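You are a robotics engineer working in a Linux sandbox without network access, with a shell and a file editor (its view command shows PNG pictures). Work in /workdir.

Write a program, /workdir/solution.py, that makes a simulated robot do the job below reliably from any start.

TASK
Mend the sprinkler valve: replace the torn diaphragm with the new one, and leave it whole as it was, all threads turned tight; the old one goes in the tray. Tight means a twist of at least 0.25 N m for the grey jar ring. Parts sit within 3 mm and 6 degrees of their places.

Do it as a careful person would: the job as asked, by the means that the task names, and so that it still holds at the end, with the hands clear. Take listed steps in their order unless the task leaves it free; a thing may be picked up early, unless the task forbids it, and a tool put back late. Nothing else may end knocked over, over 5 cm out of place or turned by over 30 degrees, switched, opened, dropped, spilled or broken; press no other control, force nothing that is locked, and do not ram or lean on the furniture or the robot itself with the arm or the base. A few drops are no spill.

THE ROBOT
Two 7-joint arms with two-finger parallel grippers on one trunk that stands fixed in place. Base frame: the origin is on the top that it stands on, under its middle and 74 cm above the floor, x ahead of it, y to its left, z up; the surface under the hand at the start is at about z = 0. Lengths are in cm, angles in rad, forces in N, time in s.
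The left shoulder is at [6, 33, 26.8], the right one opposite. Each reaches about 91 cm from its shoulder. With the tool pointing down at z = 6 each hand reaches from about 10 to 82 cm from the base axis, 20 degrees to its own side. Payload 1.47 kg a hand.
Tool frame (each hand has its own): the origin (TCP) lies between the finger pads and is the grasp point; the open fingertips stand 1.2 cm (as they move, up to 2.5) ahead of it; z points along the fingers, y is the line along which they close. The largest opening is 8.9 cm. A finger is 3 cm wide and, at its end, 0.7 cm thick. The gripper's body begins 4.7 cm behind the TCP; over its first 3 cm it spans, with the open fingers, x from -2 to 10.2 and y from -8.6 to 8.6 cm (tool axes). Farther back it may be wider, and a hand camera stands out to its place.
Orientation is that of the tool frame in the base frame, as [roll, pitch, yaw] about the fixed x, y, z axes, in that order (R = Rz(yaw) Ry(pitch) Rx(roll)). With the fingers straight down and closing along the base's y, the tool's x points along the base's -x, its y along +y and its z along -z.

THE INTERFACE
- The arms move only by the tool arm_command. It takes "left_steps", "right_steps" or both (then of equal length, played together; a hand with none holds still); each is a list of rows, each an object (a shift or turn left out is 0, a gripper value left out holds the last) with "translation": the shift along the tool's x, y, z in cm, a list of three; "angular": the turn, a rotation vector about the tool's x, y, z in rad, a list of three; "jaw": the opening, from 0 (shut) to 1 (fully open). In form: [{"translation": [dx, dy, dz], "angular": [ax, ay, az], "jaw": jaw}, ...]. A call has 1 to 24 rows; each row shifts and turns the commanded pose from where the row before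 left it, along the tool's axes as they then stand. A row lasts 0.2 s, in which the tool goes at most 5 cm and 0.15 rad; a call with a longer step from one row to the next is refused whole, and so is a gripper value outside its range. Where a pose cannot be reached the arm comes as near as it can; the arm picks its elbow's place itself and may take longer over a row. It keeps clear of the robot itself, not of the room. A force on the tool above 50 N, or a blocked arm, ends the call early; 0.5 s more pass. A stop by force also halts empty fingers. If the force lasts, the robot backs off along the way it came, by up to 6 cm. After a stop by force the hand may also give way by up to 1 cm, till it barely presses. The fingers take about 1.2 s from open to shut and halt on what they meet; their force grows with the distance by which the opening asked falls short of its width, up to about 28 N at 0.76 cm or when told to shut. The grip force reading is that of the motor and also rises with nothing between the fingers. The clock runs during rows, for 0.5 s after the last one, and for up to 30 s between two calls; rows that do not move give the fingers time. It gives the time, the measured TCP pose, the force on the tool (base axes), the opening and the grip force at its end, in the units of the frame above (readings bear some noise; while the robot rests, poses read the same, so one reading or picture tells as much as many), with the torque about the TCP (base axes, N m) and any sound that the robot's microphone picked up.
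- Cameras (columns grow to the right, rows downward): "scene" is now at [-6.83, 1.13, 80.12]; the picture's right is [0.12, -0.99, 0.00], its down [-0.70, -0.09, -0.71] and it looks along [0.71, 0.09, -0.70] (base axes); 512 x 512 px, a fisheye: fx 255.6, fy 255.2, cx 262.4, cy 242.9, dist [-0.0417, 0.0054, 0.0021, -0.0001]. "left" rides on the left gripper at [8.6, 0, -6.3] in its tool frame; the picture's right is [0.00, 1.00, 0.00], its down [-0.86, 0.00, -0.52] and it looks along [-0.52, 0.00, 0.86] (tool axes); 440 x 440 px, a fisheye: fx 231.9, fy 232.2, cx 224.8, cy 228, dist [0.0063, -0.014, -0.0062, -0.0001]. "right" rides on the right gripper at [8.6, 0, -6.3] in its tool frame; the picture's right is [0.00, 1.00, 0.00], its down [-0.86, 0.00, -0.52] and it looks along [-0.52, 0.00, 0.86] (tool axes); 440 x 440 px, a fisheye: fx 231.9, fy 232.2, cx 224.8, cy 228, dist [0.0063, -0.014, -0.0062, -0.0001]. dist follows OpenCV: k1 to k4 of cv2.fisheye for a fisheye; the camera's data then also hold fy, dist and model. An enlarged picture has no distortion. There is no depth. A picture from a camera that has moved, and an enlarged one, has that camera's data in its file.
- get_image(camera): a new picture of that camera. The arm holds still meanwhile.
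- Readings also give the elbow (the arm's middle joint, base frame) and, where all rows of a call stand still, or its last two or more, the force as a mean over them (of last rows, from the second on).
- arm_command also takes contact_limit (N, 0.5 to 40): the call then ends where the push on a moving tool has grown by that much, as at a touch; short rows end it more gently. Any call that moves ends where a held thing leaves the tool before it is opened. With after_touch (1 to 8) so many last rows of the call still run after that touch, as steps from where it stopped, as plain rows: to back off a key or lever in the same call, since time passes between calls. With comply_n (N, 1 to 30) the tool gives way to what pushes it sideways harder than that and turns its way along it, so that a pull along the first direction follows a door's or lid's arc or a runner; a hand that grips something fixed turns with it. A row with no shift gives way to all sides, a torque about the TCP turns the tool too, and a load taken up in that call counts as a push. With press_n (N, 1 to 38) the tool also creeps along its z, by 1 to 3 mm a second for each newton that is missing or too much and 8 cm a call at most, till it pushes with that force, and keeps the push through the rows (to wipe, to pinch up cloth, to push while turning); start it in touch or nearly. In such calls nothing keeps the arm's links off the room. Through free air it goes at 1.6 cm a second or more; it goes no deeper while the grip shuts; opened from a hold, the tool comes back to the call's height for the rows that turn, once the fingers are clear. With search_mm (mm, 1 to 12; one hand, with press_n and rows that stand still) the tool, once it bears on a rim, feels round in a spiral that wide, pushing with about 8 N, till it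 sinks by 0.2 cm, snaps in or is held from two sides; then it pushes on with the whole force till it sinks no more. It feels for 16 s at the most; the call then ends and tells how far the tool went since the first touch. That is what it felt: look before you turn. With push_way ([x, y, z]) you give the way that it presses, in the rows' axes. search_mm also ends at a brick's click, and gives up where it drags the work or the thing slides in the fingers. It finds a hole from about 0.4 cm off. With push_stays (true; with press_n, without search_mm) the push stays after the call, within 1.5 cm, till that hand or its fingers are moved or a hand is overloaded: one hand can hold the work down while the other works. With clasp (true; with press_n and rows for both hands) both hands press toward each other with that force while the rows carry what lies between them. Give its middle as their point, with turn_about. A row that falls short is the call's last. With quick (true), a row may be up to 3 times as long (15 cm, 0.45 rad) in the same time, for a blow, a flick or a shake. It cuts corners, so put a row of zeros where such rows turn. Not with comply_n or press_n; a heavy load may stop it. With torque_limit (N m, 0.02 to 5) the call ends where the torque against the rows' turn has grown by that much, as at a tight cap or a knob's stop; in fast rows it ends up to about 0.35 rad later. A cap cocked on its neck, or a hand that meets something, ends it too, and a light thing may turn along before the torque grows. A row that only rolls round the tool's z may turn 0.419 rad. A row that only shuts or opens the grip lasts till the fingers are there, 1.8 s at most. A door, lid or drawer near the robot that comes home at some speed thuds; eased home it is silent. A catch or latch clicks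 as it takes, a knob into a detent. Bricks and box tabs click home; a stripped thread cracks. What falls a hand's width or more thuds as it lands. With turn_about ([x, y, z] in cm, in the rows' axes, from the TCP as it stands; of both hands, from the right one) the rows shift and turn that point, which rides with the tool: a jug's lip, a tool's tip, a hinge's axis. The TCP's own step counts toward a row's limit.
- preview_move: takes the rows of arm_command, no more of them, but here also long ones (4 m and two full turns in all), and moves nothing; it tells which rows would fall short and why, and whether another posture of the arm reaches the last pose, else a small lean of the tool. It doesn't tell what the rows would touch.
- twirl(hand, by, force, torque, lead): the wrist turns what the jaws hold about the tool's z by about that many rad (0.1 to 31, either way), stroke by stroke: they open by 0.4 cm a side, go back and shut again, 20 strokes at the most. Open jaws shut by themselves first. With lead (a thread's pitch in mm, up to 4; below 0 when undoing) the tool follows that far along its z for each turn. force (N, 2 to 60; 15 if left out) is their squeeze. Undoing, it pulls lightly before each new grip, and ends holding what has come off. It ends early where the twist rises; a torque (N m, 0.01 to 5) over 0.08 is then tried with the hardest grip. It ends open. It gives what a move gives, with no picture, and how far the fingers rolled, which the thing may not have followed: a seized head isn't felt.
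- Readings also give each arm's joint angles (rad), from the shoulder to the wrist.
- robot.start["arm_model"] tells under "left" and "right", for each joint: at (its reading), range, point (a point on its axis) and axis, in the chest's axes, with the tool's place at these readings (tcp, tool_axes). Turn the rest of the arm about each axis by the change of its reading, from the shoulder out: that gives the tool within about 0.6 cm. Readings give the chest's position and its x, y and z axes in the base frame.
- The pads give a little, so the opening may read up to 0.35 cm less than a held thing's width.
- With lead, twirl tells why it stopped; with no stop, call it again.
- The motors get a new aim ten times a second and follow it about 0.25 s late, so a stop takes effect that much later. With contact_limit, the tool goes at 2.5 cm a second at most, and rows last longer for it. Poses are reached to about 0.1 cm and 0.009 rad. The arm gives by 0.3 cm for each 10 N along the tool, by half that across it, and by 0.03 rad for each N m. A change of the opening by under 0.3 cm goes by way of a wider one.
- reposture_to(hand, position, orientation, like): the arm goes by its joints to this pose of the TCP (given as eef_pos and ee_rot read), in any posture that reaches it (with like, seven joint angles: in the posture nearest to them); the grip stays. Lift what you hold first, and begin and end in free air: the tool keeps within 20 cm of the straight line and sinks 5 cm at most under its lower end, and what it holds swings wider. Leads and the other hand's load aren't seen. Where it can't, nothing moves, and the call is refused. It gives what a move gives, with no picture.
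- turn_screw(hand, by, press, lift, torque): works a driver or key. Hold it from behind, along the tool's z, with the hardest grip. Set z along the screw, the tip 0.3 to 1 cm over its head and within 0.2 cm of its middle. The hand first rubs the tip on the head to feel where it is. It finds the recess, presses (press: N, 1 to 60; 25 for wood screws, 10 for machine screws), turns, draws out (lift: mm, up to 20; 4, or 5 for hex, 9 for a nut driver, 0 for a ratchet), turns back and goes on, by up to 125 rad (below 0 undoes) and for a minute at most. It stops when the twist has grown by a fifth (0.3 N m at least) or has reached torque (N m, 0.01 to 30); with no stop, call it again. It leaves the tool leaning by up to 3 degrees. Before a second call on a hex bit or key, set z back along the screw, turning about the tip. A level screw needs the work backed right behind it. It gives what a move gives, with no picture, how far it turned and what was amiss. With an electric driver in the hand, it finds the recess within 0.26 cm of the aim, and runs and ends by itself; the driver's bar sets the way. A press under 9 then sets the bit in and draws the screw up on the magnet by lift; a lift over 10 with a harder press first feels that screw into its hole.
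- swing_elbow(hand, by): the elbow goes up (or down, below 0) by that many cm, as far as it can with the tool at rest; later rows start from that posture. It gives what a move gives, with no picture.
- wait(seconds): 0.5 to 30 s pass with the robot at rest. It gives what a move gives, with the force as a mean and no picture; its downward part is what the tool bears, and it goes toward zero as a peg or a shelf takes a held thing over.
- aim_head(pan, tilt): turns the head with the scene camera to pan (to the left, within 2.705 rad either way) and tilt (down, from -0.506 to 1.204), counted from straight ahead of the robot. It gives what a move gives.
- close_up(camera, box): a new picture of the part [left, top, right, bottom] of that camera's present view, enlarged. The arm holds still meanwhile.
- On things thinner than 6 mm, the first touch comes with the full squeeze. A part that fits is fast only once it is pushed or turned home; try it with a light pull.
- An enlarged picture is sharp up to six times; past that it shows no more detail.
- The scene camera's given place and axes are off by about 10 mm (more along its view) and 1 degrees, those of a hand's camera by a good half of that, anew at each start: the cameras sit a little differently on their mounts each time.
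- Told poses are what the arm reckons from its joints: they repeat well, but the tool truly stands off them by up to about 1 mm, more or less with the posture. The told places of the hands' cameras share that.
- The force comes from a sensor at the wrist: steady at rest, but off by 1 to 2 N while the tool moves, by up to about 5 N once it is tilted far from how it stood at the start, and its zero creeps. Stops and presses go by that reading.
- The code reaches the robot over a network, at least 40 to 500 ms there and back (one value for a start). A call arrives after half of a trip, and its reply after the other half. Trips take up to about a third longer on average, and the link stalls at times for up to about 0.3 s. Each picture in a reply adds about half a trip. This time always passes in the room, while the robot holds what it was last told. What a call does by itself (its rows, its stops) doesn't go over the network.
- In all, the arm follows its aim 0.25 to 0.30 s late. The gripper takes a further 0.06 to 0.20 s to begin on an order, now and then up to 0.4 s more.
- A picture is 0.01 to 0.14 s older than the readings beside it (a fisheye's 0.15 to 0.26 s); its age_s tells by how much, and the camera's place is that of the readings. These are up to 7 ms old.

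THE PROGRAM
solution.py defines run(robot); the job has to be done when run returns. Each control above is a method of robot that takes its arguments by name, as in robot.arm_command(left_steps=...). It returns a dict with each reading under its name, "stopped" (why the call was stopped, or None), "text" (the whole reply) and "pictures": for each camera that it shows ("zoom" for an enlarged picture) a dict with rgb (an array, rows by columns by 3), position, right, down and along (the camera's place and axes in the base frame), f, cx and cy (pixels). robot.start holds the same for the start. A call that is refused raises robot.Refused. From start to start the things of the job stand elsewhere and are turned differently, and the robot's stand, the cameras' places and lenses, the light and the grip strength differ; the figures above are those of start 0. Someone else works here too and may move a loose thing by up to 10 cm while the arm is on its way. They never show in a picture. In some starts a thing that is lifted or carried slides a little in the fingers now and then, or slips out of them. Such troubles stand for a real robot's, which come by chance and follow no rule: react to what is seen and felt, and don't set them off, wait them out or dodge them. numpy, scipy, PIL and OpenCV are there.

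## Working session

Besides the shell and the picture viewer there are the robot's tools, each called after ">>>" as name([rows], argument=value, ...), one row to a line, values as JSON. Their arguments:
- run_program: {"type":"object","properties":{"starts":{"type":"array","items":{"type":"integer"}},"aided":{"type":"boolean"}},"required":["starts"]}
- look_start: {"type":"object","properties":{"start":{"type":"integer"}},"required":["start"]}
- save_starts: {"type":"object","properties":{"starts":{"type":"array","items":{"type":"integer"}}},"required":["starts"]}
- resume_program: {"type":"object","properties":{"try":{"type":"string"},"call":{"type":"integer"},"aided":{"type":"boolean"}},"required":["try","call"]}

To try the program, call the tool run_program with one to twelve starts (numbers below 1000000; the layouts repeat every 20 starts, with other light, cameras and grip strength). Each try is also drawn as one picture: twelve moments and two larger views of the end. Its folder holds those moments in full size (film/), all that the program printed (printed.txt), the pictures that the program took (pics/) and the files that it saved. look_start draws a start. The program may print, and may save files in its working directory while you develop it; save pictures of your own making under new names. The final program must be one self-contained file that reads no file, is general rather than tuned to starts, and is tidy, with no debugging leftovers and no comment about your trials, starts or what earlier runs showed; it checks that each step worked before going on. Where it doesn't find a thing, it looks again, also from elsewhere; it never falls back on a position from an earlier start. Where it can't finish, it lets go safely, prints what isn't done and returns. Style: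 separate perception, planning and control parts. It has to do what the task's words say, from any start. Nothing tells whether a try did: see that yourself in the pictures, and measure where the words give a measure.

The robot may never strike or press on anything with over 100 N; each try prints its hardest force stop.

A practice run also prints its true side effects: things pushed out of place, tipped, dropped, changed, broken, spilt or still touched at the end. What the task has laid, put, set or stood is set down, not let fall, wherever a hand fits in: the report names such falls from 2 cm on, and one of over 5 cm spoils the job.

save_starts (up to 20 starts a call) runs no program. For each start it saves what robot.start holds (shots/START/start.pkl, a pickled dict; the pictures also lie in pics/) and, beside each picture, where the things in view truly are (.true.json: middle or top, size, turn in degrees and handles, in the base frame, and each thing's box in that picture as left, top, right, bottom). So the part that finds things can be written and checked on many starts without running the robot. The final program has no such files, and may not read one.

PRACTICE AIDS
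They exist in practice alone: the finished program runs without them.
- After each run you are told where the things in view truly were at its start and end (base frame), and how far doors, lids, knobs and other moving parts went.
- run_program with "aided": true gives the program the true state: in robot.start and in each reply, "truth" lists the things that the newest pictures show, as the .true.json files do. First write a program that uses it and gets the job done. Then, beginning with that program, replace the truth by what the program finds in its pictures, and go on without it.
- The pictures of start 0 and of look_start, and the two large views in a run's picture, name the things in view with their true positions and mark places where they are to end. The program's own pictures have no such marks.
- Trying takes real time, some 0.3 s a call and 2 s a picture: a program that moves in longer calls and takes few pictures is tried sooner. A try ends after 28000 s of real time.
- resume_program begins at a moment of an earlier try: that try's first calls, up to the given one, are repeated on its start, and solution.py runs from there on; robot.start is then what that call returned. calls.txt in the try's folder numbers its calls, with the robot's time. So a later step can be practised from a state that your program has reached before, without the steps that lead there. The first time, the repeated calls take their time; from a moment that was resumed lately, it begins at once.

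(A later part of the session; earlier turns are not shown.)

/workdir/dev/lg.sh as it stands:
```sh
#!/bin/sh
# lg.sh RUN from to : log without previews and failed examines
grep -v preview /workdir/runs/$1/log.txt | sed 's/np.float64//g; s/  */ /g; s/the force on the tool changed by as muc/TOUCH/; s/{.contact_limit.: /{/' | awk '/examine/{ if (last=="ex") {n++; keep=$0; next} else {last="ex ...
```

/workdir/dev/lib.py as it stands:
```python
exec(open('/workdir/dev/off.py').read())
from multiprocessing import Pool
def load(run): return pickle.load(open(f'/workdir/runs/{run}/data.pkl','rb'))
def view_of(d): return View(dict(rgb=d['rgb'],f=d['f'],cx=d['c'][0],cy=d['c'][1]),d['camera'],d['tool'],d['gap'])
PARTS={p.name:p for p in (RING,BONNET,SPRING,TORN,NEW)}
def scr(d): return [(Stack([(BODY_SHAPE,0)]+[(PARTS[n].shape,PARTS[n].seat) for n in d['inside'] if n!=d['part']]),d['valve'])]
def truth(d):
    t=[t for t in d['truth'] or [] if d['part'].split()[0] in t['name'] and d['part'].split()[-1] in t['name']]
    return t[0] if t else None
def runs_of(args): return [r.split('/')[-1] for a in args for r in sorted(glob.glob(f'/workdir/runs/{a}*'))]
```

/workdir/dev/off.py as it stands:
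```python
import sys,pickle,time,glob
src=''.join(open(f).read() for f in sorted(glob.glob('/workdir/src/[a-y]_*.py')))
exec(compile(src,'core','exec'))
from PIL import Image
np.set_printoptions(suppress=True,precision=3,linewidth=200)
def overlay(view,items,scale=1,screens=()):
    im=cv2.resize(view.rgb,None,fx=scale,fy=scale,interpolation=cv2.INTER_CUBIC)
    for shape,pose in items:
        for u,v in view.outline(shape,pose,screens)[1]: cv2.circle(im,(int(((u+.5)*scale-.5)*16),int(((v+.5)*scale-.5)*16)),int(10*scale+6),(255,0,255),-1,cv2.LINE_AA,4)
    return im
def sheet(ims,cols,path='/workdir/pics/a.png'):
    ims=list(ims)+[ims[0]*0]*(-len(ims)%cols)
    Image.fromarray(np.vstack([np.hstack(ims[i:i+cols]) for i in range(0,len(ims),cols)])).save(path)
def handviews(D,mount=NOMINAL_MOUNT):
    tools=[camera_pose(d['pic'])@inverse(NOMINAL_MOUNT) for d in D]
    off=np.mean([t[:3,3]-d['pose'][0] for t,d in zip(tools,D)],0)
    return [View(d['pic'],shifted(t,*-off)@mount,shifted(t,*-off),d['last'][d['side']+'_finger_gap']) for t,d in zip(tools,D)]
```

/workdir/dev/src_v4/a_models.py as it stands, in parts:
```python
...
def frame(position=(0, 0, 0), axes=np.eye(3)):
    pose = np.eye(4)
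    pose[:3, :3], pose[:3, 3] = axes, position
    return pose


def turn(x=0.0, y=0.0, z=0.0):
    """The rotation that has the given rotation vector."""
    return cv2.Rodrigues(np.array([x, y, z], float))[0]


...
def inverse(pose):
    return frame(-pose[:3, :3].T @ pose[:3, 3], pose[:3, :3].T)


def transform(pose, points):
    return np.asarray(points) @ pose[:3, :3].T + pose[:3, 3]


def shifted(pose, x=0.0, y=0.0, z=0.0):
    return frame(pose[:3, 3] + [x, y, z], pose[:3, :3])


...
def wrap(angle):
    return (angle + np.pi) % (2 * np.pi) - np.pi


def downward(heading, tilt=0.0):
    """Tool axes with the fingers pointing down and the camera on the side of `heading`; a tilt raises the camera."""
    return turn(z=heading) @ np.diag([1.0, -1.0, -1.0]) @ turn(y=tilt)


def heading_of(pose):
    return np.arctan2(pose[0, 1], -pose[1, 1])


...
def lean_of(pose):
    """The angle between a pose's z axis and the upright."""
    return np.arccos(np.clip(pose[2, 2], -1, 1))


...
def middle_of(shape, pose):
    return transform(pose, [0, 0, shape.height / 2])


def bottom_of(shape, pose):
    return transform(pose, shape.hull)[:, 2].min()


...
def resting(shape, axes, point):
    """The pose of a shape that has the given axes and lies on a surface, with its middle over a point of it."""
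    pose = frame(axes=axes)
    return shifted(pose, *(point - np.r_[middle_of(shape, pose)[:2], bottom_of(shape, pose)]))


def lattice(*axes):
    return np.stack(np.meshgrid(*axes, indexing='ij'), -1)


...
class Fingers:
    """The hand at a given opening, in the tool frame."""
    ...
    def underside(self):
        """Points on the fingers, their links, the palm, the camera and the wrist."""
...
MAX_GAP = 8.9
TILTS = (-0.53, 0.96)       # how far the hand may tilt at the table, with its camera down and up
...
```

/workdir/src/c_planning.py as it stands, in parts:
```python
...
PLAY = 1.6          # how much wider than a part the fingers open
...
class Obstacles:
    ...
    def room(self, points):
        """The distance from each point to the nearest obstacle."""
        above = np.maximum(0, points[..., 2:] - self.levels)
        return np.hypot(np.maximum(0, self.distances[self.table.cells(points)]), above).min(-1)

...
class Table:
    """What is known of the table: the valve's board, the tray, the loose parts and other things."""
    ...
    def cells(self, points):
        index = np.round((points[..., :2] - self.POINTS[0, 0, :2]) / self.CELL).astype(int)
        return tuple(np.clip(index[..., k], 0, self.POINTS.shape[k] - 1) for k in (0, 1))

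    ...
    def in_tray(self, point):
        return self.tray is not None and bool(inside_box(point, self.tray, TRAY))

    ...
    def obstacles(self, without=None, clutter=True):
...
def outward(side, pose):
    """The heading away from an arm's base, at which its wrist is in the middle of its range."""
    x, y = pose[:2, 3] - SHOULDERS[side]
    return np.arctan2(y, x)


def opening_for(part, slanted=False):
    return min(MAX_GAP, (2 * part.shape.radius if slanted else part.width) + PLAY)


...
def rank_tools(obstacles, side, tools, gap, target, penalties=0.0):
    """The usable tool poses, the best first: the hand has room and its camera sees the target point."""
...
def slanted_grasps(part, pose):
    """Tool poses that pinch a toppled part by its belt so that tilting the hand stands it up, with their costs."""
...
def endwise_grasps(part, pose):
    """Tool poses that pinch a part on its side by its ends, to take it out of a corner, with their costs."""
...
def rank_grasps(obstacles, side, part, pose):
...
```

>>> run_program(starts=[5,18,17,2,16,15], aided=true)

```text
start 5: the program ran to its end; ended at 641 s after 433 calls; force stops 0; side effects: none; picture: runs/031_start5/film.png
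truly, at the start (base frame, cm): new diaphragm middle [39.7, 10.6, 1.6], turned 137.0 degrees; green valve bonnet middle [32.5, 21.0, 11.1], turned -90.0 degrees; grey jar ring middle [32.5, 21.0, 8.7], turned -90.0 degrees; scrap tray top [19.6, -2.8, 0.4], turned 130.0 degrees; valve leaflet middle [55.8, 17.5, 13.3], turned -96.0 degrees; orange grommet middle [38.0, -15.0, 1.9], turned -90.0 degrees; saddle washer middle [32.5, -15.0, 1.7], turned -90.0 degrees; washer board middle [32.5, -15.0, 0.8], turned -90.0 degrees; saddle bolt middle [38.5, -22.5, 1.5], turned -90.0 degrees; saddle washer middle [27.0, -15.0, 1.7], turned -90.0 degrees; tray middle [19.6, -2.8, 1.2], turned 130.0 degrees
truly, at the end (base frame, cm): new diaphragm middle [32.5, 21.1, 8.7], turned 174.0 degrees; valve spring middle [40.0, 20.0, 0.9], turned -152.0 degrees; green valve bonnet middle [21.1, 11.9, 2.9], turned -120.0 degrees; grey jar ring middle [33.7, 0.4, 1.0], turned -81.0 degrees; torn diaphragm middle [19.6, -2.7, 2.0], turned 176.0 degrees; scrap tray top [19.6, -2.8, 0.4], turned 130.0 degrees; drilled pipe middle [42.6, -44.0, 2.5], turned -90.0 degrees; saddle leaflet middle [60.9, -44.0, 13.3], turned -90.0 degrees; pipe rest middle [42.5, -44.0, 1.1], turned -90.0 degrees; saddle outlet middle [27.5, -63.0, 2.2], turned -90.0 degrees; saddle bolt middle [38.5, -28.0, 1.5], turned -90.0 degrees
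put in the spring: the spring slipped out of the fingers
put in the spring: the spring could not be picked up
put in the spring: the spring could not be picked up
put in the spring: the spring could not be picked up
put in the spring: the spring could not be picked up
put in the spring: the spring could not be picked up
Not done: put in the spring; put in the bonnet; put in the jar ring; tighten the ring; check the tray

start 18: the program ran to its end; ended at 999 s after 634 calls; force stops 0; side effects: none; picture: runs/031_start18/film.png
truly, at the start (base frame, cm): new diaphragm middle [11.2, -2.3, 1.6], turned -122.0 degrees; green valve bonnet middle [27.5, 11.0, 11.1], turned -90.0 degrees; grey jar ring middle [27.5, 11.0, 8.7], turned -90.0 degrees; scrap tray top [25.0, -15.1, 0.4], turned 91.0 degrees; valve leaflet middle [47.2, 16.8, 13.3], turned -86.0 degrees; orange grommet middle [33.0, -25.0, 1.9], turned -90.0 degrees; tray middle [25.0, -15.1, 1.2], turned 91.0 degrees; saddle washer middle [27.5, -25.0, 1.7], turned -90.0 degrees; washer board middle [27.5, -25.0, 0.8], turned -90.0 degrees; saddle washer middle [22.0, -25.0, 1.7], turned -90.0 degrees; saddle bolt middle [33.5, -32.5, 1.5], turned -90.0 degrees
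truly, at the end (base frame, cm): new diaphragm middle [27.5, 11.0, 8.7], turned -102.0 degrees; green valve bonnet middle [27.5, 11.0, 11.1], turned -40.0 degrees; grey jar ring middle [27.5, 11.0, 8.7], turned 141.0 degrees; torn diaphragm middle [25.1, -15.3, 2.0], turned -41.0 degrees; scrap tray top [25.0, -15.1, 0.4], turned 91.0 degrees; saddle leaflet middle [55.9, -54.0, 13.3], turned -90.0 degrees; drilled pipe middle [37.6, -54.0, 2.5], turned -90.0 degrees; pipe rest middle [37.5, -54.0, 1.1], turned -90.0 degrees; saddle bolt middle [33.5, -38.0, 1.5], turned -90.0 degrees; saddle bolt middle [33.5, -32.5, 1.5], turned -90.0 degrees; saddle outlet middle [22.5, -73.0, 2.2], turned -90.0 degrees; lower saddle half middle [22.5, -34.5, 1.0], turned -90.0 degrees
take out the bonnet: the bonnet caught on the valve
take out the torn diaphragm: the spring slipped out of the fingers
put in the new diaphragm: the new diaphragm slipped out of the fingers
put in the spring: the spring could not be picked up
The valve is mended and the torn diaphragm is in the tray.

start 17: the program ran to its end; ended at 569 s after 390 calls; force stops 0; side effects: none; picture: runs/031_start17/film.png
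truly, at the start (base frame, cm): new diaphragm middle [21.4, -8.7, 1.6], turned -7.0 degrees; green valve bonnet middle [32.5, 6.0, 11.1], turned -90.0 degrees; grey jar ring middle [32.5, 6.0, 8.7], turned -90.0 degrees; scrap tray top [38.0, -17.5, 0.4], turned -90.0 degrees; valve leaflet middle [52.3, 11.6, 13.3], turned -90.0 degrees; tray middle [38.0, -17.5, 1.2], turned -90.0 degrees; orange grommet middle [38.0, -30.0, 1.9], turned -90.0 degrees; saddle washer middle [32.5, -30.0, 1.7], turned -90.0 degrees; saddle washer middle [27.0, -30.0, 1.7], turned -90.0 degrees; washer board middle [32.5, -30.0, 0.8], turned -90.0 degrees; saddle bolt middle [38.5, -37.5, 1.5], turned -90.0 degrees; lower saddle half middle [27.5, -39.5, 1.0], turned -90.0 degrees; saddle bolt middle [38.5, -43.0, 1.5], turned -90.0 degrees
truly, at the end (base frame, cm): new diaphragm middle [32.5, 6.0, 8.7], turned 16.0 degrees; valve spring middle [32.5, 5.9, 9.6], turned -104.0 degrees; green valve bonnet middle [39.9, 15.0, 2.2], turned -94.0 degrees; grey jar ring middle [20.6, 6.1, 1.0], turned -137.0 degrees; torn diaphragm middle [38.1, -17.7, 2.0], turned -44.0 degrees; scrap tray top [38.0, -17.5, 0.4], turned -90.0 degrees; drilled pipe middle [42.6, -59.0, 2.5], turned -90.0 degrees; saddle leaflet middle [60.9, -59.0, 13.3], turned -90.0 degrees; pipe rest middle [42.5, -59.0, 1.1], turned -90.0 degrees; saddle bolt middle [38.5, -43.0, 1.5], turned -90.0 degrees; saddle bolt middle [38.5, -37.5, 1.5], turned -90.0 degrees; lower saddle half middle [27.5, -39.5, 1.0], turned -90.0 degrees; orange grommet middle [38.0, -30.0, 1.9], turned -90.0 degrees; saddle washer middle [32.5, -30.0, 1.7], turned -90.0 degrees; washer board middle [32.5, -30.0, 0.8], turned -90.0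 degrees; saddle washer middle [27.0, -30.0, 1.7], turned -90.0 degrees
take out the spring: the bonnet slipped out of the fingers
take out the torn diaphragm: the spring slipped out of the fingers
put in the bonnet: the bonnet could not be picked up
put in the bonnet: the bonnet could not be picked up
put in the bonnet: the bonnet could not be picked up
put in the bonnet: the bonnet could not be picked up
put in the bonnet: the bonnet could not be picked up
put in the bonnet: the bonnet could not be picked up
Not done: put in the bonnet; put in the jar ring; tighten the ring; check the tray

start 2: the program ran to its end; ended at 3288 s after 1958 calls; force stops 0; side effects: zv worn was dropped, not set down; picture: runs/031_start2/film.png
truly, at the start (base frame, cm): new diaphragm middle [8.5, 6.4, 1.6], turned 159.0 degrees; green valve bonnet middle [27.5, 16.0, 11.1], turned -90.0 degrees; grey jar ring middle [27.5, 16.0, 8.7], turned -90.0 degrees; scrap tray top [17.5, -6.9, 0.4], turned 148.0 degrees; valve leaflet middle [46.4, 21.7, 13.3], turned -80.0 degrees; orange grommet middle [33.0, -20.0, 1.9], turned -90.0 degrees; saddle washer middle [27.5, -20.0, 1.7], turned -90.0 degrees; washer board middle [27.5, -20.0, 0.8], turned -90.0 degrees; tray middle [17.5, -6.9, 1.2], turned 148.0 degrees; saddle bolt middle [33.5, -27.5, 1.5], turned -90.0 degrees; saddle washer middle [22.0, -20.0, 1.7], turned -90.0 degrees
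truly, at the end (base frame, cm): new diaphragm middle [27.5, 16.1, 8.7], turned 167.0 degrees; green valve bonnet middle [27.5, 16.1, 11.1], turned -55.0 degrees; grey jar ring middle [27.5, 16.0, 8.7], turned -91.0 degrees; torn diaphragm middle [-6.8, 25.0, 1.4], turned -147.0 degrees; scrap tray top [17.5, -6.9, 0.4], turned 148.0 degrees; saddle leaflet middle [55.9, -49.0, 13.3], turned -90.0 degrees; drilled pipe middle [37.6, -49.0, 2.5], turned -90.0 degrees; pipe rest middle [37.5, -49.0, 1.1], turned -90.0 degrees; saddle bolt middle [33.5, -33.0, 1.5], turned -90.0 degrees; saddle outlet middle [22.5, -68.0, 2.2], turned -90.0 degrees; valve leaflet middle [46.4, 21.7, 13.3], turned -80.0 degrees; saddle bolt middle [33.5, -27.5, 1.5], turned -90.0 degrees
put the torn diaphragm in the tray: the torn diaphragm slipped out of the fingers
put the torn diaphragm in the tray: the torn diaphragm was not found
find the torn diaphragm: the torn diaphragm was not found
put the torn diaphragm in the tray: the torn diaphragm could not be picked up
lift the torn diaphragm off the valve: the torn diaphragm could not be picked up
lift the torn diaphragm off the valve: the torn diaphragm could not be picked up
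lift the torn diaphragm off the valve: the torn diaphragm could not be picked up
lift the torn diaphragm off the valve: the torn diaphragm could not be picked up
put the torn diaphragm in the tray: the torn diaphragm could not be picked up
lift the torn diaphragm off the valve: the torn diaphragm could not be picked up
put the torn diaphragm in the tray: the torn diaphragm could not be picked up
find the torn diaphragm: the torn diaphragm was not found
find the torn diaphragm: the torn diaphragm was not found
find the torn diaphragm: the torn diaphragm was not found
put the torn diaphragm in the tray: the torn diaphragm could not be picked up
find the torn diaphragm: the torn diaphragm was not found
find the torn diaphragm: the torn diaphragm was not found
Not done: find the torn diaphragm; put the torn diaphragm in the tray

start 16: the program ran to its end; ended at 740 s after 488 calls; force stops 0; side effects: zv worn was dropped, not set down; picture: runs/031_start16/film.png
truly, at the start (base frame, cm): new diaphragm middle [6.9, -12.4, 1.6], turned 36.0 degrees; green valve bonnet middle [22.5, 6.0, 11.1], turned -90.0 degrees; grey jar ring middle [22.5, 6.0, 8.7], turned -90.0 degrees; scrap tray top [27.5, -15.4, 0.4], turned -117.0 degrees; tray middle [27.5, -15.4, 1.2], turned -117.0 degrees; orange grommet middle [28.0, -30.0, 1.9], turned -90.0 degrees; valve leaflet middle [50.3, 0.2, 13.3], turned -95.0 degrees; saddle washer middle [22.5, -30.0, 1.7], turned -90.0 degrees; washer board middle [22.5, -30.0, 0.8], turned -90.0 degrees; saddle bolt middle [28.5, -37.5, 1.5], turned -90.0 degrees; saddle washer middle [17.0, -30.0, 1.7], turned -90.0 degrees; saddle bolt middle [28.5, -43.0, 1.5], turned -90.0 degrees; lower saddle half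 middle [17.5, -39.5, 1.0], turned -90.0 degrees
truly, at the end (base frame, cm): new diaphragm middle [22.5, 6.0, 8.7], turned 40.0 degrees; green valve bonnet middle [37.1, 8.3, 1.8], turned 86.0 degrees; grey jar ring middle [33.4, 13.4, 1.0], turned 59.0 degrees; torn diaphragm middle [29.4, -3.5, 1.4], turned -121.0 degrees; scrap tray top [27.5, -15.4, 0.4], turned -117.0 degrees; saddle leaflet middle [50.9, -59.0, 13.3], turned -90.0 degrees; drilled pipe middle [32.6, -59.0, 2.5], turned -90.0 degrees; pipe rest middle [32.5, -59.0, 1.1], turned -90.0 degrees; saddle bolt middle [28.5, -43.0, 1.5], turned -90.0 degrees; saddle bolt middle [28.5, -37.5, 1.5], turned -90.0 degrees; orange grommet middle [28.0, -30.0, 1.9], turned -90.0 degrees; lower saddle half middle [17.5, -39.5, 1.0], turned -90.0 degrees
put the torn diaphragm in the tray: the torn diaphragm slipped out of the fingers
put the torn diaphragm in the tray: the torn diaphragm could not be picked up
put the torn diaphragm in the tray: the torn diaphragm could not be picked up
put the torn diaphragm in the tray: the torn diaphragm could not be picked up
put the torn diaphragm in the tray: the torn diaphragm could not be picked up
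put the torn diaphragm in the tray: the torn diaphragm could not be picked up
put in the spring: the spring slipped out of the fingers
put in the bonnet: the bonnet slipped out of the fingers
put in the bonnet: the bonnet could not be picked up
put in the bonnet: the bonnet could not be picked up
put in the bonnet: the bonnet could not be picked up
put in the bonnet: the bonnet could not be picked up
put in the bonnet: the bonnet could not be picked up
Not done: put the torn diaphragm in the tray; put in the bonnet; put in the jar ring; tighten the ring

start 15: the program ran to its end; ended at 819 s after 892 calls; force stops 0; side effects: none; picture: runs/031_start15/film.png
truly, at the start (base frame, cm): new diaphragm middle [12.7, -0.7, 1.6], turned 118.0 degrees; green valve bonnet middle [27.5, 11.0, 11.1], turned -90.0 degrees; grey jar ring middle [27.5, 11.0, 8.7], turned -90.0 degrees; scrap tray top [27.3, -7.6, 0.4], turned -164.0 degrees; valve leaflet middle [46.4, 17.6, 13.3], turned -87.0 degrees; tray middle [27.3, -7.6, 1.2], turned -164.0 degrees; orange grommet middle [33.0, -25.0, 1.9], turned -90.0 degrees
truly, at the end (base frame, cm): new diaphragm middle [27.5, 10.9, 8.7], turned 36.0 degrees; green valve bonnet middle [15.0, -13.1, 2.9], turned -123.0 degrees; grey jar ring middle [17.4, 7.4, 1.0], turned -12.0 degrees; torn diaphragm middle [27.5, -7.6, 2.0], turned -121.0 degrees; scrap tray top [27.3, -7.6, 0.4], turned -164.0 degrees; saddle washer middle [22.0, -25.0, 1.7], turned -90.0 degrees; tray middle [27.3, -7.6, 1.2], turned -164.0 degrees; saddle washer middle [27.5, -25.0, 1.7], turned -90.0 degrees; washer board middle [27.5, -25.0, 0.8], turned -90.0 degrees; orange grommet middle [33.0, -25.0, 1.9], turned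 -90.0 degrees; lower saddle half middle [22.5, -34.5, 1.0], turned -90.0 degrees; saddle bolt middle [33.5, -32.5, 1.5], turned -90.0 degrees; saddle bolt middle [33.5, -38.0, 1.5], turned -90.0 degrees; saddle leaflet middle [55.9, -54.0, 13.3], turned -90.0 degrees; drilled pipe middle [37.6, -54.0, 2.5], turned -90.0 degrees; pipe rest middle [37.5, -54.0, 1.1], turned -90.0 degrees
take out the bonnet: the jar ring slipped out of the fingers
put in the bonnet: the valve is out of reach
put in the bonnet: the valve is out of reach
put in the bonnet: no place was found for the bonnet
put in the bonnet: the valve is out of reach
put in the bonnet: no place was found for the bonnet
put in the bonnet: the valve is out of reach
no place was found for the bonnet
the left arm fell short
Not done: put in the bonnet; put in the jar ring; tighten the ring; check the tray
```

```bash
cd /workdir && echo == 18; sh dev/lg.sh 031_start18 1 400 190 | grep -B9 -A8 "caught" | head -30; echo == 5; sh dev/lg.sh 031_start5 1 400 170 | awk '/inject drop of spring/{f=1} f' | head -40
```

```text
== 18
#97 t168.8 take_from_valve bonnet
#102 t179.6 grasp bonnet [27.41 11.04 8.35]
 #105 sight bonnet OK 0.9 [27.4 11.02 8.35] d [-0.01 -0.01 0. ] lean 0 TRUE [27.5, 11.0, 11.1] foot 8.3 tilt 0
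 gap 2.44 tilt -0.0 twist -0.03 elbow [0.21, 37.89, 55.62]
NOTE inject drop of bonnet at [27.48 11.08 14.56] tilt 0
 #108 t187.9 left {8} [27.49, 11.07, 14.56] F [-0.1, -0.1, 0.1] gap 2.44 injected
 #109 t189.6 left {12} [27.53, 11.04, 14.56] F [-0.6, 0.1, 0.3] gap 2.44 TOUCH
#109 t189.6 release
 tilt -0.0 twist -0.03 elbow [-0.13, 38.18, 55.49]
 !! take_from_valve Trouble the bonnet caught on the valve
#110 t191.0 take_from_valve bonnet
#115 t197.0 grasp bonnet [27.41 11.04 8.35]
 #118 sight bonnet OK 0.91 [27.45 10.98 8.35] d [ 0.04 -0.06 0. ] lean 0 TRUE [27.6, 11.0, 11.1] foot 8.3 tilt 0
 gap 2.44 tilt 0.0 twist -0.03 elbow [-0.0, 37.9, 55.51]
#119 t203.2 set_down [ 38. -13. 0.]
 #125 held bonnet askew 0.87 [ 37.96 -13. 6.46] d [-0.02 -0.03 0.04] lean 0 TRUE [38.1, -13.1, 9.2] foot 6.4 tilt 0
 #128 t219.0 left {2.5} [38.09, -12.89, 5.61] F [0.4, -0.4, 0.6] gap 2.44 TOUCH
#128 t219.0 release
== 5
NOTE inject drop of spring at [41.1 17.82 3.4 ] tilt 0
 #238 t338.7 left {8} [41.11, 17.81, 3.39] F [-0.3, 0.0, 0.2] gap 1.66 injected
 #239 t340.2 left {12} [41.16, 17.77, 3.4] F [-0.5, -0.1, 0.3] gap 1.66 TOUCH
#239 t340.2 release
 tilt 0.0 twist -2.26 elbow [13.7, 29.4, 55.29]
 #249 sight spring OK 0.73 [41.21 17.91 -0. ] d [ 0.18 -0.04 -0. ] lean 0 TRUE [41.2, 17.9, 1.1] foot 0.0 tilt 0
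 #253 sight spring OK 0.77 [41.18 17.9 0. ] d [-0.03 -0.02 0. ] lean 0 TRUE [41.2, 17.9, 1.1] foot 0.0 tilt 0
#253 t361.8 grasp spring [41.18 17.9 0. ]
 #256 sight spring OK 0.61 [41.19 17.86 0. ] d [ 0.01 -0.04 0. ] lean 0 TRUE [41.2, 17.9, 1.1] foot 0.0 tilt 0
 gap 1.66 tilt 0.0 twist 2.6 elbow [14.89, 31.0, 55.2]
#257 t367.0 insert
NOTE inject drop of spring at [41.11 17.8 8.87] tilt 0
 #261 t371.6 left {} [41.12, 17.78, 8.85] F [-0.1, 0.5, 0.1] gap 1.33 injected
 !! insert Dropped the spring slipped out of the fingers
#261 t371.6 search spring
 #267 wide [41.1 17.88] 6
 #268 examine [39.65 20.33 0. ] [0.46 0.74 0.44 0.52 0.55] [39.94 20.17 0.75] lean 89 yaw -63 TRUE [40.0, 20.0, 0.9] foot -0.3 tilt 90
   ... 0 more
 #273 examine [39.94 20.17 0. ] [0.43 0.85 0.48 0.53 0.54] [39.99 20.1 0.82] lean 90 yaw 118 TRUE [40.0, 20.0, 0.9] foot -0.3 tilt 90
 fused 0.78 [40. 20.13 0.91] lean 90 yaw -62
 fused 0.4 [40.16 20.08 1.44] lean 13 yaw 76
 fused 0.46 [40.01 20.1 0.98] lean 72 yaw 115
 fused 0.46 [39.95 20.2 0.73] lean 109 yaw -65
 fused 0.4 [40.03 19.98 1.11] lean 11 yaw 52
 fused 0.77 [40. 20.13 0.91] lean 90 yaw 118
 fused 0.48 [39.89 20.13 1.05] lean 65 yaw -53
 fused 0.52 [39.98 20.06 0.73] lean 106 yaw 124
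#273 t388.7 pick_up spring
NOTE belief moved [1.51 3.89]
 #279 sight spring NO 0.31 [39.55 22.57 0.48] d [-1.43 -2.4 -0.36] lean 89 yaw -61 TRUE [40.0, 20.0, 0.9] foot -0.3 tilt 90
#279 t401.1 search spring
 #285 wide [40.98 24.97] 6
 #286 examine [39.68 19.93 0. ] [0.43 0.66 0.46 0.53 0.54] [39.98 20.07 0.74] lean 90 yaw -62 TRUE [40.0, 20.0, 0.9] foot -0.3 tilt 90
   ... 0 more
 #291 examine [39.98 20.07 0. ] [0.45 0.75 0.47 0.54 0.43] [39.95 20.11 0.88] lean 90 yaw 118 TRUE [40.0, 20.0, 0.9] foot -0.3 tilt 90
 fused 0.66 [39.97 20.07 1.02] lean 90 yaw -62
 fused 0.44 [39.91 20.04 0.63] lean 105 yaw -66
 fused 0.62 [39.97 20.06 1.02] lean 90 yaw 118
 fused 0.46 [39.99 20.09 0.87] lean 72 yaw -63
 fused 0.45 [39.83 20.19 0.41] lean 110 yaw 125
```

```bash
cd /workdir && echo == 17; sh dev/lg.sh 031_start17 1 400 170 | grep -v "fused\|more" | grep -A16 -m1 "pick_up bonnet" ; echo == 15; sh dev/lg.sh 031_start15 1 400 170 | grep -v "fused\|more" | grep -B22 -A4 -m1 "out of reach"; grep preview runs/031_start15/log.txt | head -5
```

```text
== 17
#255 t357.3 pick_up bonnet
#259 t365.1 calibrate
 right [32.56 6.05 -0. ] [-0.27 -0.02 -0.05] offset [ 0.04 0.08 -0.09]
 !! pick_up Trouble the bonnet could not be picked up
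#287 t399.6 search bonnet
 #293 wide [42.5 14.69] 4
 #294 examine [37.92 14.46 0. ] [0.26 0.78 0.29 0.31 0.28 0.67 0.36] [39.95 14.92 2.17] lean 109 yaw -180 TRUE [39.9, 15.0, 2.2] foot -1.5 tilt 110
 #299 examine [39.95 14.92 0. ] [0.3 0.7 0.29 0.29 0.34 0.68 0.36] [39.95 15.07 2.24] lean 110 yaw -180 TRUE [39.9, 15.0, 2.2] foot -1.5 tilt 110
#299 t412.3 pick_up bonnet
 !! pick_up Trouble the bonnet could not be picked up
#304 t425.6 search bonnet
 #310 wide [42.71 14.92] 4
 #311 examine [38.08 14.43 0. ] [0.28 0.81 0.33 0.31 0.42 0.79 0.4 ] [39.97 14.94 2.15] lean 110 yaw -180 TRUE [39.9, 15.0, 2.2] foot -1.5 tilt 110
 #316 examine [39.97 14.94 0. ] [0.38 0.56 0.27 0.35 0.33 0.63 0.29] [39.93 15.04 2.32] lean 111 yaw -179 TRUE [39.9, 15.0, 2.2] foot -1.5 tilt 110
#316 t440.9 pick_up bonnet
 !! pick_up Trouble the bonnet could not be picked up
#322 t454.5 search bonnet
== 15
 #296 held spring slid 0.59 [27.6 11.09 13.56] d [-0. 0.01 -0.01] lean 0 TRUE [27.5, 11.0, 14.7] foot 13.6 tilt 0
 #300 held spring slid 0.61 [27.66 11.07 10.74] d [0. 0. 0.] lean 0 TRUE [27.6, 11.0, 11.8] foot 10.7 tilt 0
#301 t511.9 line_up [27.61 11.07 8.5 ]
 err [ 0. -0.03] z 10.75
 #307 t521.5 left {2.5} [27.54, 10.94, 13.21] F [-0.2, 0.1, 0.4] gap 1.68 TOUCH
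 #308 t524.4 left {'press_n': 6, 'comply_n': 1} [27.55, 10.91, 11.49] F [-1.6, 1.9, 6.2] gap 1.68 
#308 t524.4 release
 tilt -0.0 twist 0.03 elbow [2.61, 37.52, 56.0]
 #312 sight spring OK 0.7 [27.63 10.96 8.55] d [ 0.02 -0.11 0.05] lean 0 TRUE [27.6, 10.9, 9.6] foot 8.5 tilt 0
#312 t529.1 pick_up bonnet
NOTE belief moved [-4.79 3.28]
 #321 sight bonnet NO 0.23 [ 11.74 -11.59 0. ] d [ 1.59 -1.79 0. ] lean 0 TRUE [14.9, -13.1, 2.9] foot 0.0 tilt 0
#321 t538.8 search bonnet
 #329 wide [10.14 -9.81] 1
 #330 examine [ 13.97 -11.78 0. ] [0.85 0.34 0.46 0.37 0.28 0.36 0.45] [ 14.92 -13.05 2.91] lean 0 TRUE [14.9, -13.1, 2.9] foot 0.0 tilt 0
 #341 examine [ 14.92 -13.05 0. ] [0.83 0.35 0.35 0.62 0.37 0.32 0.4 ] [ 14.93 -13.09 2.96] lean 0 TRUE [14.9, -13.1, 2.9] foot 0.0 tilt 0
 #349 sight bonnet OK 0.76 [ 14.97 -13.08 0. ] d [-0.01 -0.01 0. ] lean 0 TRUE [14.9, -13.1, 2.9] foot 0.0 tilt 0
 #353 sight bonnet OK 0.6 [ 14.94 -13.08 0. ] d [-0.03 0. 0. ] lean 0 TRUE [14.9, -13.1, 2.9] foot 0.0 tilt 0
#353 t580.6 grasp bonnet [ 14.94 -13.08 0. ]
 #356 sight bonnet OK 0.54 [ 14.99 -13.11 0. ] d [ 0.06 -0.03 0. ] lean 0 TRUE [15.0, -13.2, 2.9] foot 0.0 tilt 0
 gap 2.44 tilt 0.0 twist -0.69 elbow [9.71, 20.3, 53.5]
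#357 t587.1 insert
 !! insert Trouble the valve is out of reach
#369 t587.1 insert
 !! insert Trouble the valve is out of reach
#381 t587.1 set_down [ 15. -13. 0.]
#397 t587.1 set_down [ 41.5 -13. 0. ]
  #314 preview left hand would fall short: row 4 (row 4: the arm would meet the other arm; short by 0.4 cm and 0.017 rad; another posture of the 
  #315 preview left hand would fall short: row 4 (row 4: the arm would meet the other arm; short by 0.5 cm and 0.0 rad; another posture of the ar
  #323 preview left hand would fall short: row 1, 2, 3 (row 1: the arm would meet the other arm; short by 3.1 cm and 0.0 rad; another posture of 
  #324 preview left hand would fall short: row 1, 2, 3 (row 1: the arm would meet the other arm; short by 3.1 cm and 0.0 rad; another posture of 
  #331 preview left hand would fall short: row 2, 3, 4 (row 2: the arm would meet the other arm; short by 1.0 cm and 0.349 rad; another posture o
```

```bash
cd /workdir && grep -n "preview" runs/031_start15/log.txt | awk -F'#' '{print $2}' | awk '$1>=342 && $1<=400' | cut -c1-150 | awk 'NR<=8 || NR%6==0'; grep -n "set_down\|release\|twist" runs/031_start15/log.txt | sed -n 1,14p | cut -c1-140; sed -n '340,360p' runs/031_start15/calls.txt | cut -c1-200
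```

```text
343 preview left hand would fall short: row 2, 3 (row 2: the arm would meet the other arm; short by 0.0 cm and 0.419 rad; another posture of t
344 preview left hand would fall short: row 4, 5 (row 4: the arm would meet the other arm; short by 4.0 cm and 0.14 rad; another posture of th
358 preview left hand would fall short: row 1, 2, 3, 4 (row 1: the arm would meet the other arm; short by 0.6 cm and 0.0 rad; another posture 
359 preview left hand would fall short: row 1, 2, 3 (row 1: the arm would meet the other arm; short by 0.6 cm and 0.0 rad; another posture of 
360 preview left hand would fall short: row 1, 2, 3, 4 (row 1: the arm would meet the other arm; short by 0.4 cm and 0.0 rad; another posture 
361 preview left hand would fall short: row 1, 2, 3 (row 1: the arm would meet the other arm; short by 0.4 cm and 0.0 rad; another posture of 
362 preview left hand would fall short: row 1, 2, 3, 4 (row 1: the arm would meet the other arm; short by 0.6 cm and 0.0 rad; another posture 
363 preview left hand would fall short: row 1, 2, 3, 4 (row 1: the arm would meet the other arm; short by 0.6 cm and 0.0 rad; another posture 
367 preview left hand would fall short: row 1, 2, 3 (row 1: the arm would meet the other arm; short by 0.6 cm and 0.0 rad; another posture of 
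373 preview left hand would fall short: row 1, 2, 3 (row 1: the arm would meet the other arm; short by 0.4 cm and 0.0 rad; another posture of 
379 preview left hand would fall short: row 1, 2, 3 (row 1: the arm would meet the other arm; short by 0.6 cm and 0.0 rad; another posture of 
385 preview left hand would fall short: row 1, 2 (row 1: the arm would meet the other arm; short by 1.0 cm and 0.0 rad; another posture of the
391 preview left hand would fall short: row 1, 5 (row 1: the arm would meet the other arm; short by 1.0 cm and 0.0 rad; another posture of the
397 preview left hand would fall short: row 1, 2 (row 1: the arm would meet the other arm; short by 1.0 cm and 0.0 rad; another posture of the
12:#83 t157.3 set_down [17.5  7.5  0. ]
15:  !! set_down Dropped the jar ring slipped out of the fingers
20:#108 t204.8 set_down [17.5  7.5  0. ]
23:#118 t226.1 release
24:    tilt 0.0 twist -1.9 elbow [8.19, 32.29, 56.49]
29:    gap 2.44 tilt 0.0 twist 0.02 elbow [1.21, 38.71, 55.6]
30:#131 t249.1 set_down [ 15. -13.   0.]
33:#140 t266.1 release
34:    tilt 0.0 twist 0.08 elbow [10.21, 20.41, 53.41]
39:    gap 1.68 tilt 0.0 twist 0.01 elbow [2.4, 37.28, 55.99]
40:#153 t286.9 set_down [19.5  0.5  0. ]
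43:#162 t302.7 release
44:    tilt 0.0 twist 0.52 elbow [9.02, 26.99, 55.79]
49:    gap 1.2 tilt -0.0 twist -0.01 elbow [1.8, 36.79, 55.99]
340 561.8 s wait
341 562.2 s close_up
342 566.5 s arm_command
343 566.9 s preview_move
344 567.4 s preview_move
345 567.7 s preview_move
346 569.0 s arm_command
347 571.6 s arm_command
348 573.2 s wait
349 573.6 s close_up
350 575.0 s arm_command
351 579.0 s arm_command
352 580.6 s wait
353 581.0 s close_up
354 583.0 s arm_command
355 584.7 s wait
356 585.1 s close_up
357 587.1 s arm_command
358 587.6 s preview_move
359 588.0 s preview_move
360 588.4 s preview_move
```

View /workdir/runs/031_start15/film.png

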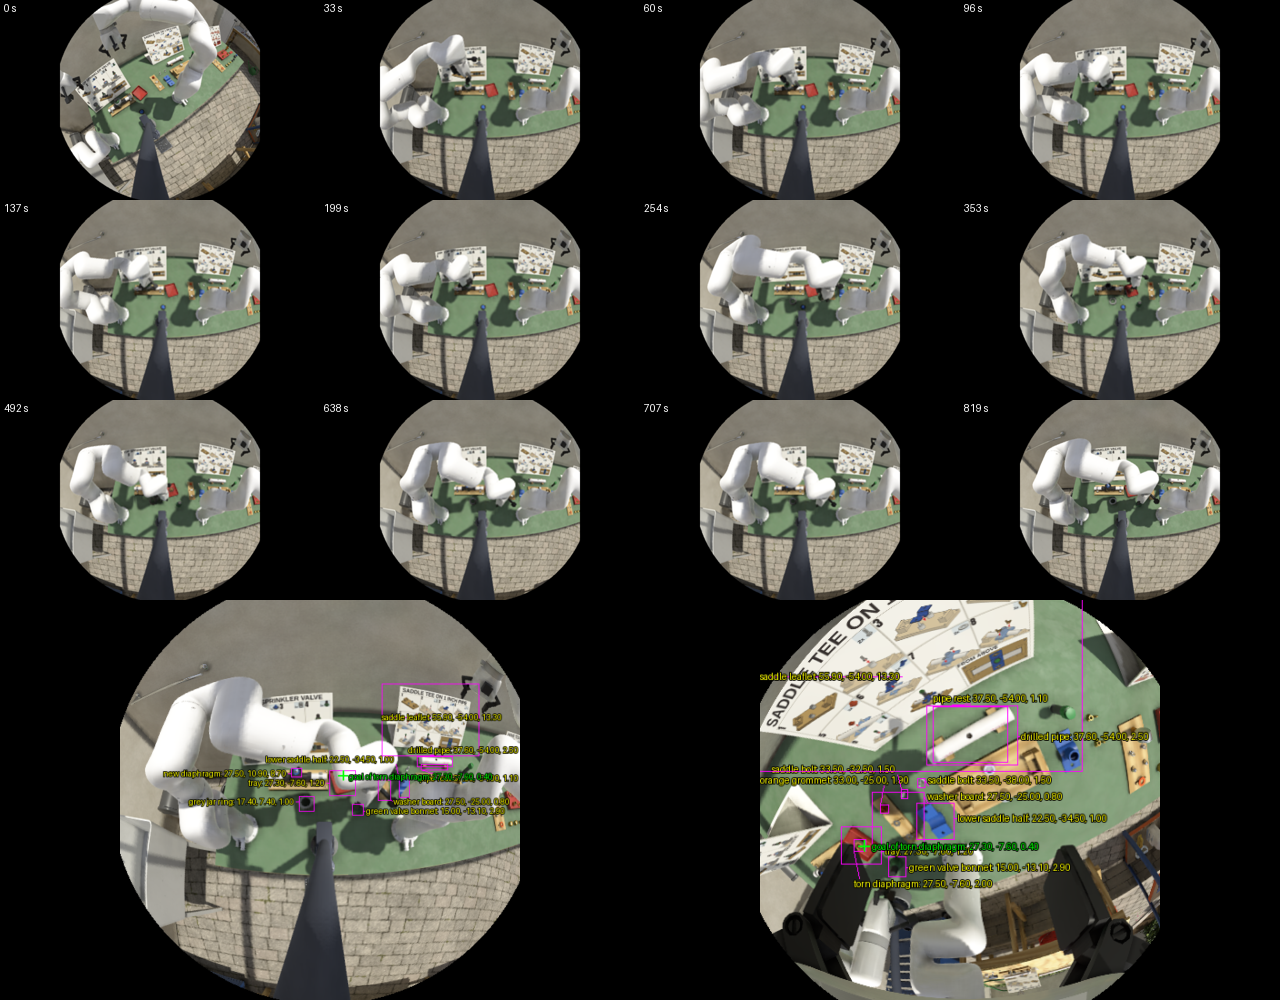

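```bash
cd /workdir && cat > dev/t18.py <<'E'
exec(open('/workdir/dev/lib.py').read())
def table_of(d):
    t=Table(); s=pickle.loads(d['table']); t.__dict__.update(s); t.inside=[PARTS[n] for n in s['inside']]; t.loose={PARTS[n]:v for n,v in s['loose'].items()}; return t
def case(run,name):
    D=load(run); e=[d for d in D if d.get('examined') and d['part']==name and truth(d) and np.linalg.norm(middle_of(PARTS[name].shape,d['pose'])[:2]-truth(d)['centre'][:2])<0.4][-1]
    w=[d for d in D if d['part']=='wide' and d['n']<e['n']][-1]
    t=table_of(w); part=PARTS[name]; pose=e['pose']; pose=shifted(pose,z=-bottom_of(part.shape,pose))
    return t,part,pose
if __name__=='__main__':
  for run,name in [('031_start5','spring'),('031_start17','bonnet'),('031_start16','bonnet'),('031_start16','torn diaphragm'),('030_start5','spring'),('030_start18','spring')]:
    t,part,pose=case(run,name); ob=t.obstacles(without=part)
    print('==',run,name,middle_of(part.shape,pose),np.degrees(lean_of(pose)).round(),np.degrees(np.arctan2(pose[1,2],pose[0,2])).round(),'board',t.board[:2,3], 'card x',[Table.POINTS[np.argmax(t.clutter[:,t.cells(pose[:3,3])[1]]>0),0,0]], [len(rank_grasps(ob,s,part,pose)) for s in ('left','right')])
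    gap=opening_for(part,True); hand=np.vstack([Fingers(gap).underside(),Fingers(gap-PLAY).underside()])
    if len(sys.argv)>1:
      for tool,c in [*slanted_grasps(part,pose),*endwise_grasps(part,pose)]:
        r=ob.room(transform(tool,hand)); print('  h %4.0f tilt %3.0f c %.1f room %.1f'%(np.degrees(heading_of(tool)),np.degrees(np.arcsin(tool[2,0])),c,r.min()),hand[r.argmin()].round(1),[round(wrap(heading_of(tool)-outward(s,tool)),2) for s in ('left','right')])
E
python dev/t18.py 1 2>&1 | sed 's/np.float64//g; s/  */ /g' | head -75
```

```text
== 031_start5 spring [39.983 20.096 0.837] 90.0 -62.0 board [32.526 21.067] card x [(46.0)] [0, 0]
 h -62 tilt -30 c 0.0 room 0.0 [ 8.9 0. -4.7] [(-0.71), (-2.08)]
 h -62 tilt -20 c 0.4 room 0.0 [ 8.9 0. -4.7] [(-0.72), (-2.08)]
 h -62 tilt -9 c 0.9 room 0.0 [-0.8 6.7 -3.6] [(-0.71), (-2.08)]
 h -62 tilt 2 c 1.4 room 0.0 [-0.8 6. -3.2] [(-0.72), (-2.08)]
 h -62 tilt 12 c 2.8 room 0.0 [-0.8 6. -3.2] [(-0.72), (-2.09)]
 h -62 tilt 23 c 3.9 room 0.0 [-0.8 5.2 -2.8] [(-0.74), (-2.1)]
 h -62 tilt 34 c 5.3 room 0.0 [-1.5 2.8 1.3] [(-0.75), (-2.11)]
 h -62 tilt 44 c 6.4 room 0.0 [-1.5 2.8 1.3] [(-0.75), (-2.11)]
 h -62 tilt 55 c 7.6 room 0.0 [-1.5 2.8 1.3] [(-0.76), (-2.12)]
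 h 118 tilt -30 c 7.0 room 0.0 [ 8.9 0. -4.7] [(2.4), (1.04)]
 h 118 tilt -20 c 5.6 room 0.0 [10.4 0. -4.7] [(2.41), (1.04)]
 h 118 tilt -9 c 4.3 room 0.0 [-0.8 -6.7 -3.6] [(2.42), (1.05)]
 h 118 tilt 2 c 3.1 room 0.0 [-0.8 -6.7 -3.6] [(2.42), (1.06)]
 h 118 tilt 12 c 2.7 room 0.0 [ 0.8 -6.7 -3.6] [(2.42), (1.05)]
 h 118 tilt 23 c 1.9 room 0.0 [ -5.5 5.5 -13. ] [(2.43), (1.06)]
 h 118 tilt 34 c 1.5 room 0.0 [-0.8 6.7 -3.6] [(2.43), (1.07)]
 h 118 tilt 44 c 0.7 room 0.0 [-0.8 5.2 -2.8] [(2.44), (1.07)]
 h 118 tilt 55 c 0.1 room 0.0 [-0.8 4.4 -2.3] [(2.45), (1.08)]
 h 28 tilt 0 c 10.0 room 0.0 [ 8.9 2.2 -4.7] [(0.84), (-0.52)]
 h 28 tilt 0 c 10.6 room 0.0 [ 8.9 2.2 -4.7] [(0.83), (-0.52)]
 h 28 tilt 0 c 10.6 room 0.0 [ 8.9 2.2 -4.7] [(0.86), (-0.52)]
 h 28 tilt 0 c 11.1 room 0.0 [ 7.5 2.2 -4.7] [(0.82), (-0.51)]
 h 28 tilt 0 c 11.1 room 0.0 [10.4 2.2 -4.7] [(0.87), (-0.53)]
 h -152 tilt 0 c 10.0 room 0.0 [ 6. 2.2 -4.7] [(-2.3), (2.62)]
 h -152 tilt 0 c 10.6 room 0.0 [ 6. 2.2 -4.7] [(-2.28), (2.62)]
 h -152 tilt 0 c 10.6 room 0.0 [ 6. 2.2 -4.7] [(-2.31), (2.63)]
 h -152 tilt 0 c 11.1 room 0.0 [1.5 2.3 2.3] [(-2.27), (2.61)]
 h -152 tilt 0 c 11.1 room 0.0 [ 6. 2.2 -4.7] [(-2.32), (2.63)]
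== 031_start17 bonnet [39.909 15.051 1.962] 108.0 -180.0 board [32.558 6.065] card x [(42.5)] [0, 0]
 h -180 tilt -30 c 0.5 room 0.0 [-1.5 3.2 1.9] [(-2.66), (2.2)]
 h -180 tilt -20 c 1.2 room 0.0 [-1.5 3.2 1.9] [(-2.66), (2.2)]
 h -180 tilt -9 c 2.0 room 0.0 [-1.5 3.2 1.9] [(-2.66), (2.2)]
 h -180 tilt 2 c 2.8 room 0.0 [-1.5 3.2 1.9] [(-2.67), (2.2)]
 h -180 tilt 12 c 3.9 room 0.0 [-1.5 3.2 1.9] [(-2.67), (2.21)]
 h -180 tilt 23 c 5.0 room 0.0 [-1.5 3.2 1.9] [(-2.67), (2.21)]
 h -180 tilt 34 c 6.1 room 0.0 [-1.5 4.4 0.9] [(-2.68), (2.22)]
 h -180 tilt 44 c 7.3 room 0.0 [-1.5 4.4 0.9] [(-2.68), (2.22)]
 h -180 tilt 55 c 8.4 room 0.0 [-1.5 4.4 0.9] [(-2.68), (2.22)]
 h 0 tilt -30 c 7.8 room 0.0 [0. 3.2 1.9] [(0.45), (-0.91)]
 h 0 tilt -20 c 6.7 room 0.0 [0. 3.2 1.9] [(0.45), (-0.91)]
 h 0 tilt -9 c 5.6 room 0.0 [0. 3.2 1.9] [(0.46), (-0.91)]
 h 0 tilt 2 c 4.5 room 0.0 [0. 3.2 1.9] [(0.46), (-0.92)]
 h 0 tilt 12 c 3.8 room 0.0 [0. 3.2 1.9] [(0.46), (-0.92)]
 h 0 tilt 23 c 3.0 room 0.0 [0. 3.2 1.9] [(0.47), (-0.92)]
 h 0 tilt 34 c 2.3 room 0.0 [0. 3.2 1.9] [(0.47), (-0.93)]
 h 0 tilt 44 c 1.5 room 0.0 [0. 3.2 1.9] [(0.48), (-0.94)]
 h 0 tilt 55 c 0.8 room 0.0 [0.8 3.2 1.9] [(0.48), (-0.94)]
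== 031_start16 bonnet [37.089 8.505 1.884] 104.0 -1.0 board [22.483 5.954] card x [(40.5)] [0, 0]
 h -1 tilt -30 c 0.2 room 0.0 [ 6. 0. -4.7] [(0.65), (-0.96)]
 h -1 tilt -20 c 0.9 room 0.0 [ 6. 0. -4.7] [(0.66), (-0.96)]
 h -1 tilt -9 c 1.7 room 0.0 [ 6. 0. -4.7] [(0.66), (-0.96)]
 h -1 tilt 2 c 2.5 room 0.0 [ 8.9 0. -4.7] [(0.66), (-0.97)]
 h -1 tilt 12 c 3.6 room 0.0 [10.4 0. -4.7] [(0.67), (-0.97)]
 h -1 tilt 23 c 4.7 room 0.0 [-1.5 -3.2 1.9] [(0.67), (-0.98)]
 h -1 tilt 34 c 5.8 room 0.0 [-1.5 -3.2 1.9] [(0.68), (-0.98)]
 h -1 tilt 44 c 6.9 room 0.0 [-1.5 -3.2 1.9] [(0.68), (-0.99)]
 h -1 tilt 55 c 8.1 room 0.0 [-1.5 -3.2 1.9] [(0.69), (-0.99)]
 h 179 tilt -30 c 7.5 room 0.0 [0. 3.2 1.9] [(-2.44), (2.14)]
 h 179 tilt -20 c 6.4 room 0.0 [-0.8 3.2 1.9] [(-2.44), (2.14)]
 h 179 tilt -9 c 5.3 room 0.0 [-0.8 3.2 1.9] [(-2.45), (2.14)]
 h 179 tilt 2 c 4.2 room 0.0 [-1.5 3.2 1.9] [(-2.45), (2.15)]
 h 179 tilt 12 c 3.5 room 0.0 [-1.5 3.2 1.9] [(-2.46), (2.15)]
 h 179 tilt 23 c 2.7 room 0.0 [-1.5 3.2 1.9] [(-2.46), (2.16)]
 h 179 tilt 34 c 2.0 room 0.0 [-1.5 3.2 1.9] [(-2.47), (2.16)]
 h 179 tilt 44 c 1.2 room 0.0 [-1.5 3.2 1.9] [(-2.48), (2.17)]
 h 179 tilt 55 c 0.5 room 0.0 [-1.5 3.2 1.9] [(-2.49), (2.18)]
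== 031_start16 torn diaphragm [29.261 -3.416 1.372] 128.0 -41.0 board [22.483 5.954] card x [(40.0)] [0, 0]
 h -41 tilt -30 c 2.2 room 0.0 [-0.8 2.9 2. ] [(0.29), (-1.6)]
 h -41 tilt -20 c 2.9 room 0.0 [-1.5 2.9 2. ] [(0.29), (-1.59)]
 h -41 tilt -9 c 3.7 room 0.0 [-1.5 2.9 2. ] [(0.29), (-1.6)]
 h -41 tilt 2 c 4.5 room 0.0 [-1.5 2.9 2. ] [(0.29), (-1.61)]
 h -41 tilt 12 c 5.6 room 0.0 [-1.5 2.9 2. ] [(0.29), (-1.62)]
 h -41 tilt 23 c 6.7 room 0.0 [-1.5 2.9 2. ] [(0.29), (-1.62)]
 h -41 tilt 34 c 7.8 room 0.0 [-1.5 2.9 2. ] [(0.3), (-1.63)]
```

```bash
cd /workdir && nproc && cat > dev/t19.py <<'E'
exec(open('/workdir/dev/t18.py').read().split("if __name__")[0])
T={}
for run in runs_of(['028','029','030','031']):
    w=[d for d in load(run) if d['part']=='wide']
    if w: T[run.split('_')[1]]=table_of(w[0])
def sample(t,part,rng):
    ob=t.obstacles(without=part)
    while True:
        lean=rng.choice([r for r in part.rests if 0.3<r<3])
        p=t.board[:3,3]+np.r_[rng.normal(0,11,2),0]
        pose=resting(part.shape,turn(z=rng.uniform(0,7))@turn(y=lean),p)
        free=lambda q: ob.room(transform(q,part.shape.hull)).min()>0.02 and q[0,3]>3
        if not free(pose) or t.in_tray(p): continue
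        d=np.r_[rng.normal(0,1,2),0]; d*=0.25/np.linalg.norm(d)
        for k in range(int(rng.uniform(0,30))):
            if not free(shifted(pose,*d)): break
            pose=shifted(pose,*d)
        return ob,pose
def pinches(part,pose,offs):
    hull=transform(pose,part.shape.hull); yaw=np.arctan2(pose[1,2],pose[0,2]); out=[]
    for h,tilt,aside,z in lattice(yaw+np.array(offs),np.linspace(*TILTS,5),[-1,0,1],np.array([.2,.5,.8])*part.shape.height).reshape(-1,4):
        axes=downward(h,tilt); point=transform(pose,[0,0,z]); tip=2.2
        tool=frame(point-axes@[aside,0,tip-0.4],axes)
        low=transform(tool,[[-1.5,0,tip],[1.5,0,tip]])[:,2].min()
        if low<0.2: continue
        loc=transform(inverse(tool),hull); y=loc[(abs(loc[:,0])<1.7)&(loc[:,2]<tip+0.2),1]
        if len(y)==0: continue
        gap=np.ptp(y)+PLAY
        if gap>MAX_GAP: continue
        out.append((tool@frame([0,(y.max()+y.min())/2,tip-Fingers(gap-PLAY).tip]),gap))
    return out
def job(a):
    key,name,seed=a; t=T[key]; part=PARTS[name]; rng=np.random.default_rng(seed); ob,pose=sample(t,part,rng)
    f0=any(rank_tools(ob,s,[x for x,_ in slanted_grasps(part,pose)],opening_for(part,True),pose[:3,3]) for s in ('left','right'))
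    if f0: return name,1,1,1,1
    r=[any(rank_tools(ob,s,[x],g,pose[:3,3]) for x,g in pinches(part,pose,o) for s in ('left','right')) for o in ([0,np.pi],[np.pi/2,-np.pi/2],np.pi/4+np.arange(4)*np.pi/2)]
    return name,0,r[0],r[0] or r[1],any(r)
if __name__=='__main__':
    A=[(k,n,s*100+i) for i,k in enumerate(T) for n in ('spring','bonnet','torn diaphragm') for s in range(20)]
    with Pool() as p: R=p.map(job,A)
    print(len(T))
    for n in ('spring','bonnet','torn diaphragm'): print(n,np.mean([r[1:] for r in R if r[0]==n],0))
E
time python dev/t19.py
```

```text
2
19
spring [0.611 0.653 0.742 0.808]
bonnet [0.739 0.884 0.976 0.997]
torn diaphragm [0.597 0.787 0.918 0.974]
real	0m38.990s
user	1m4.554s
sys	0m0.989s
```

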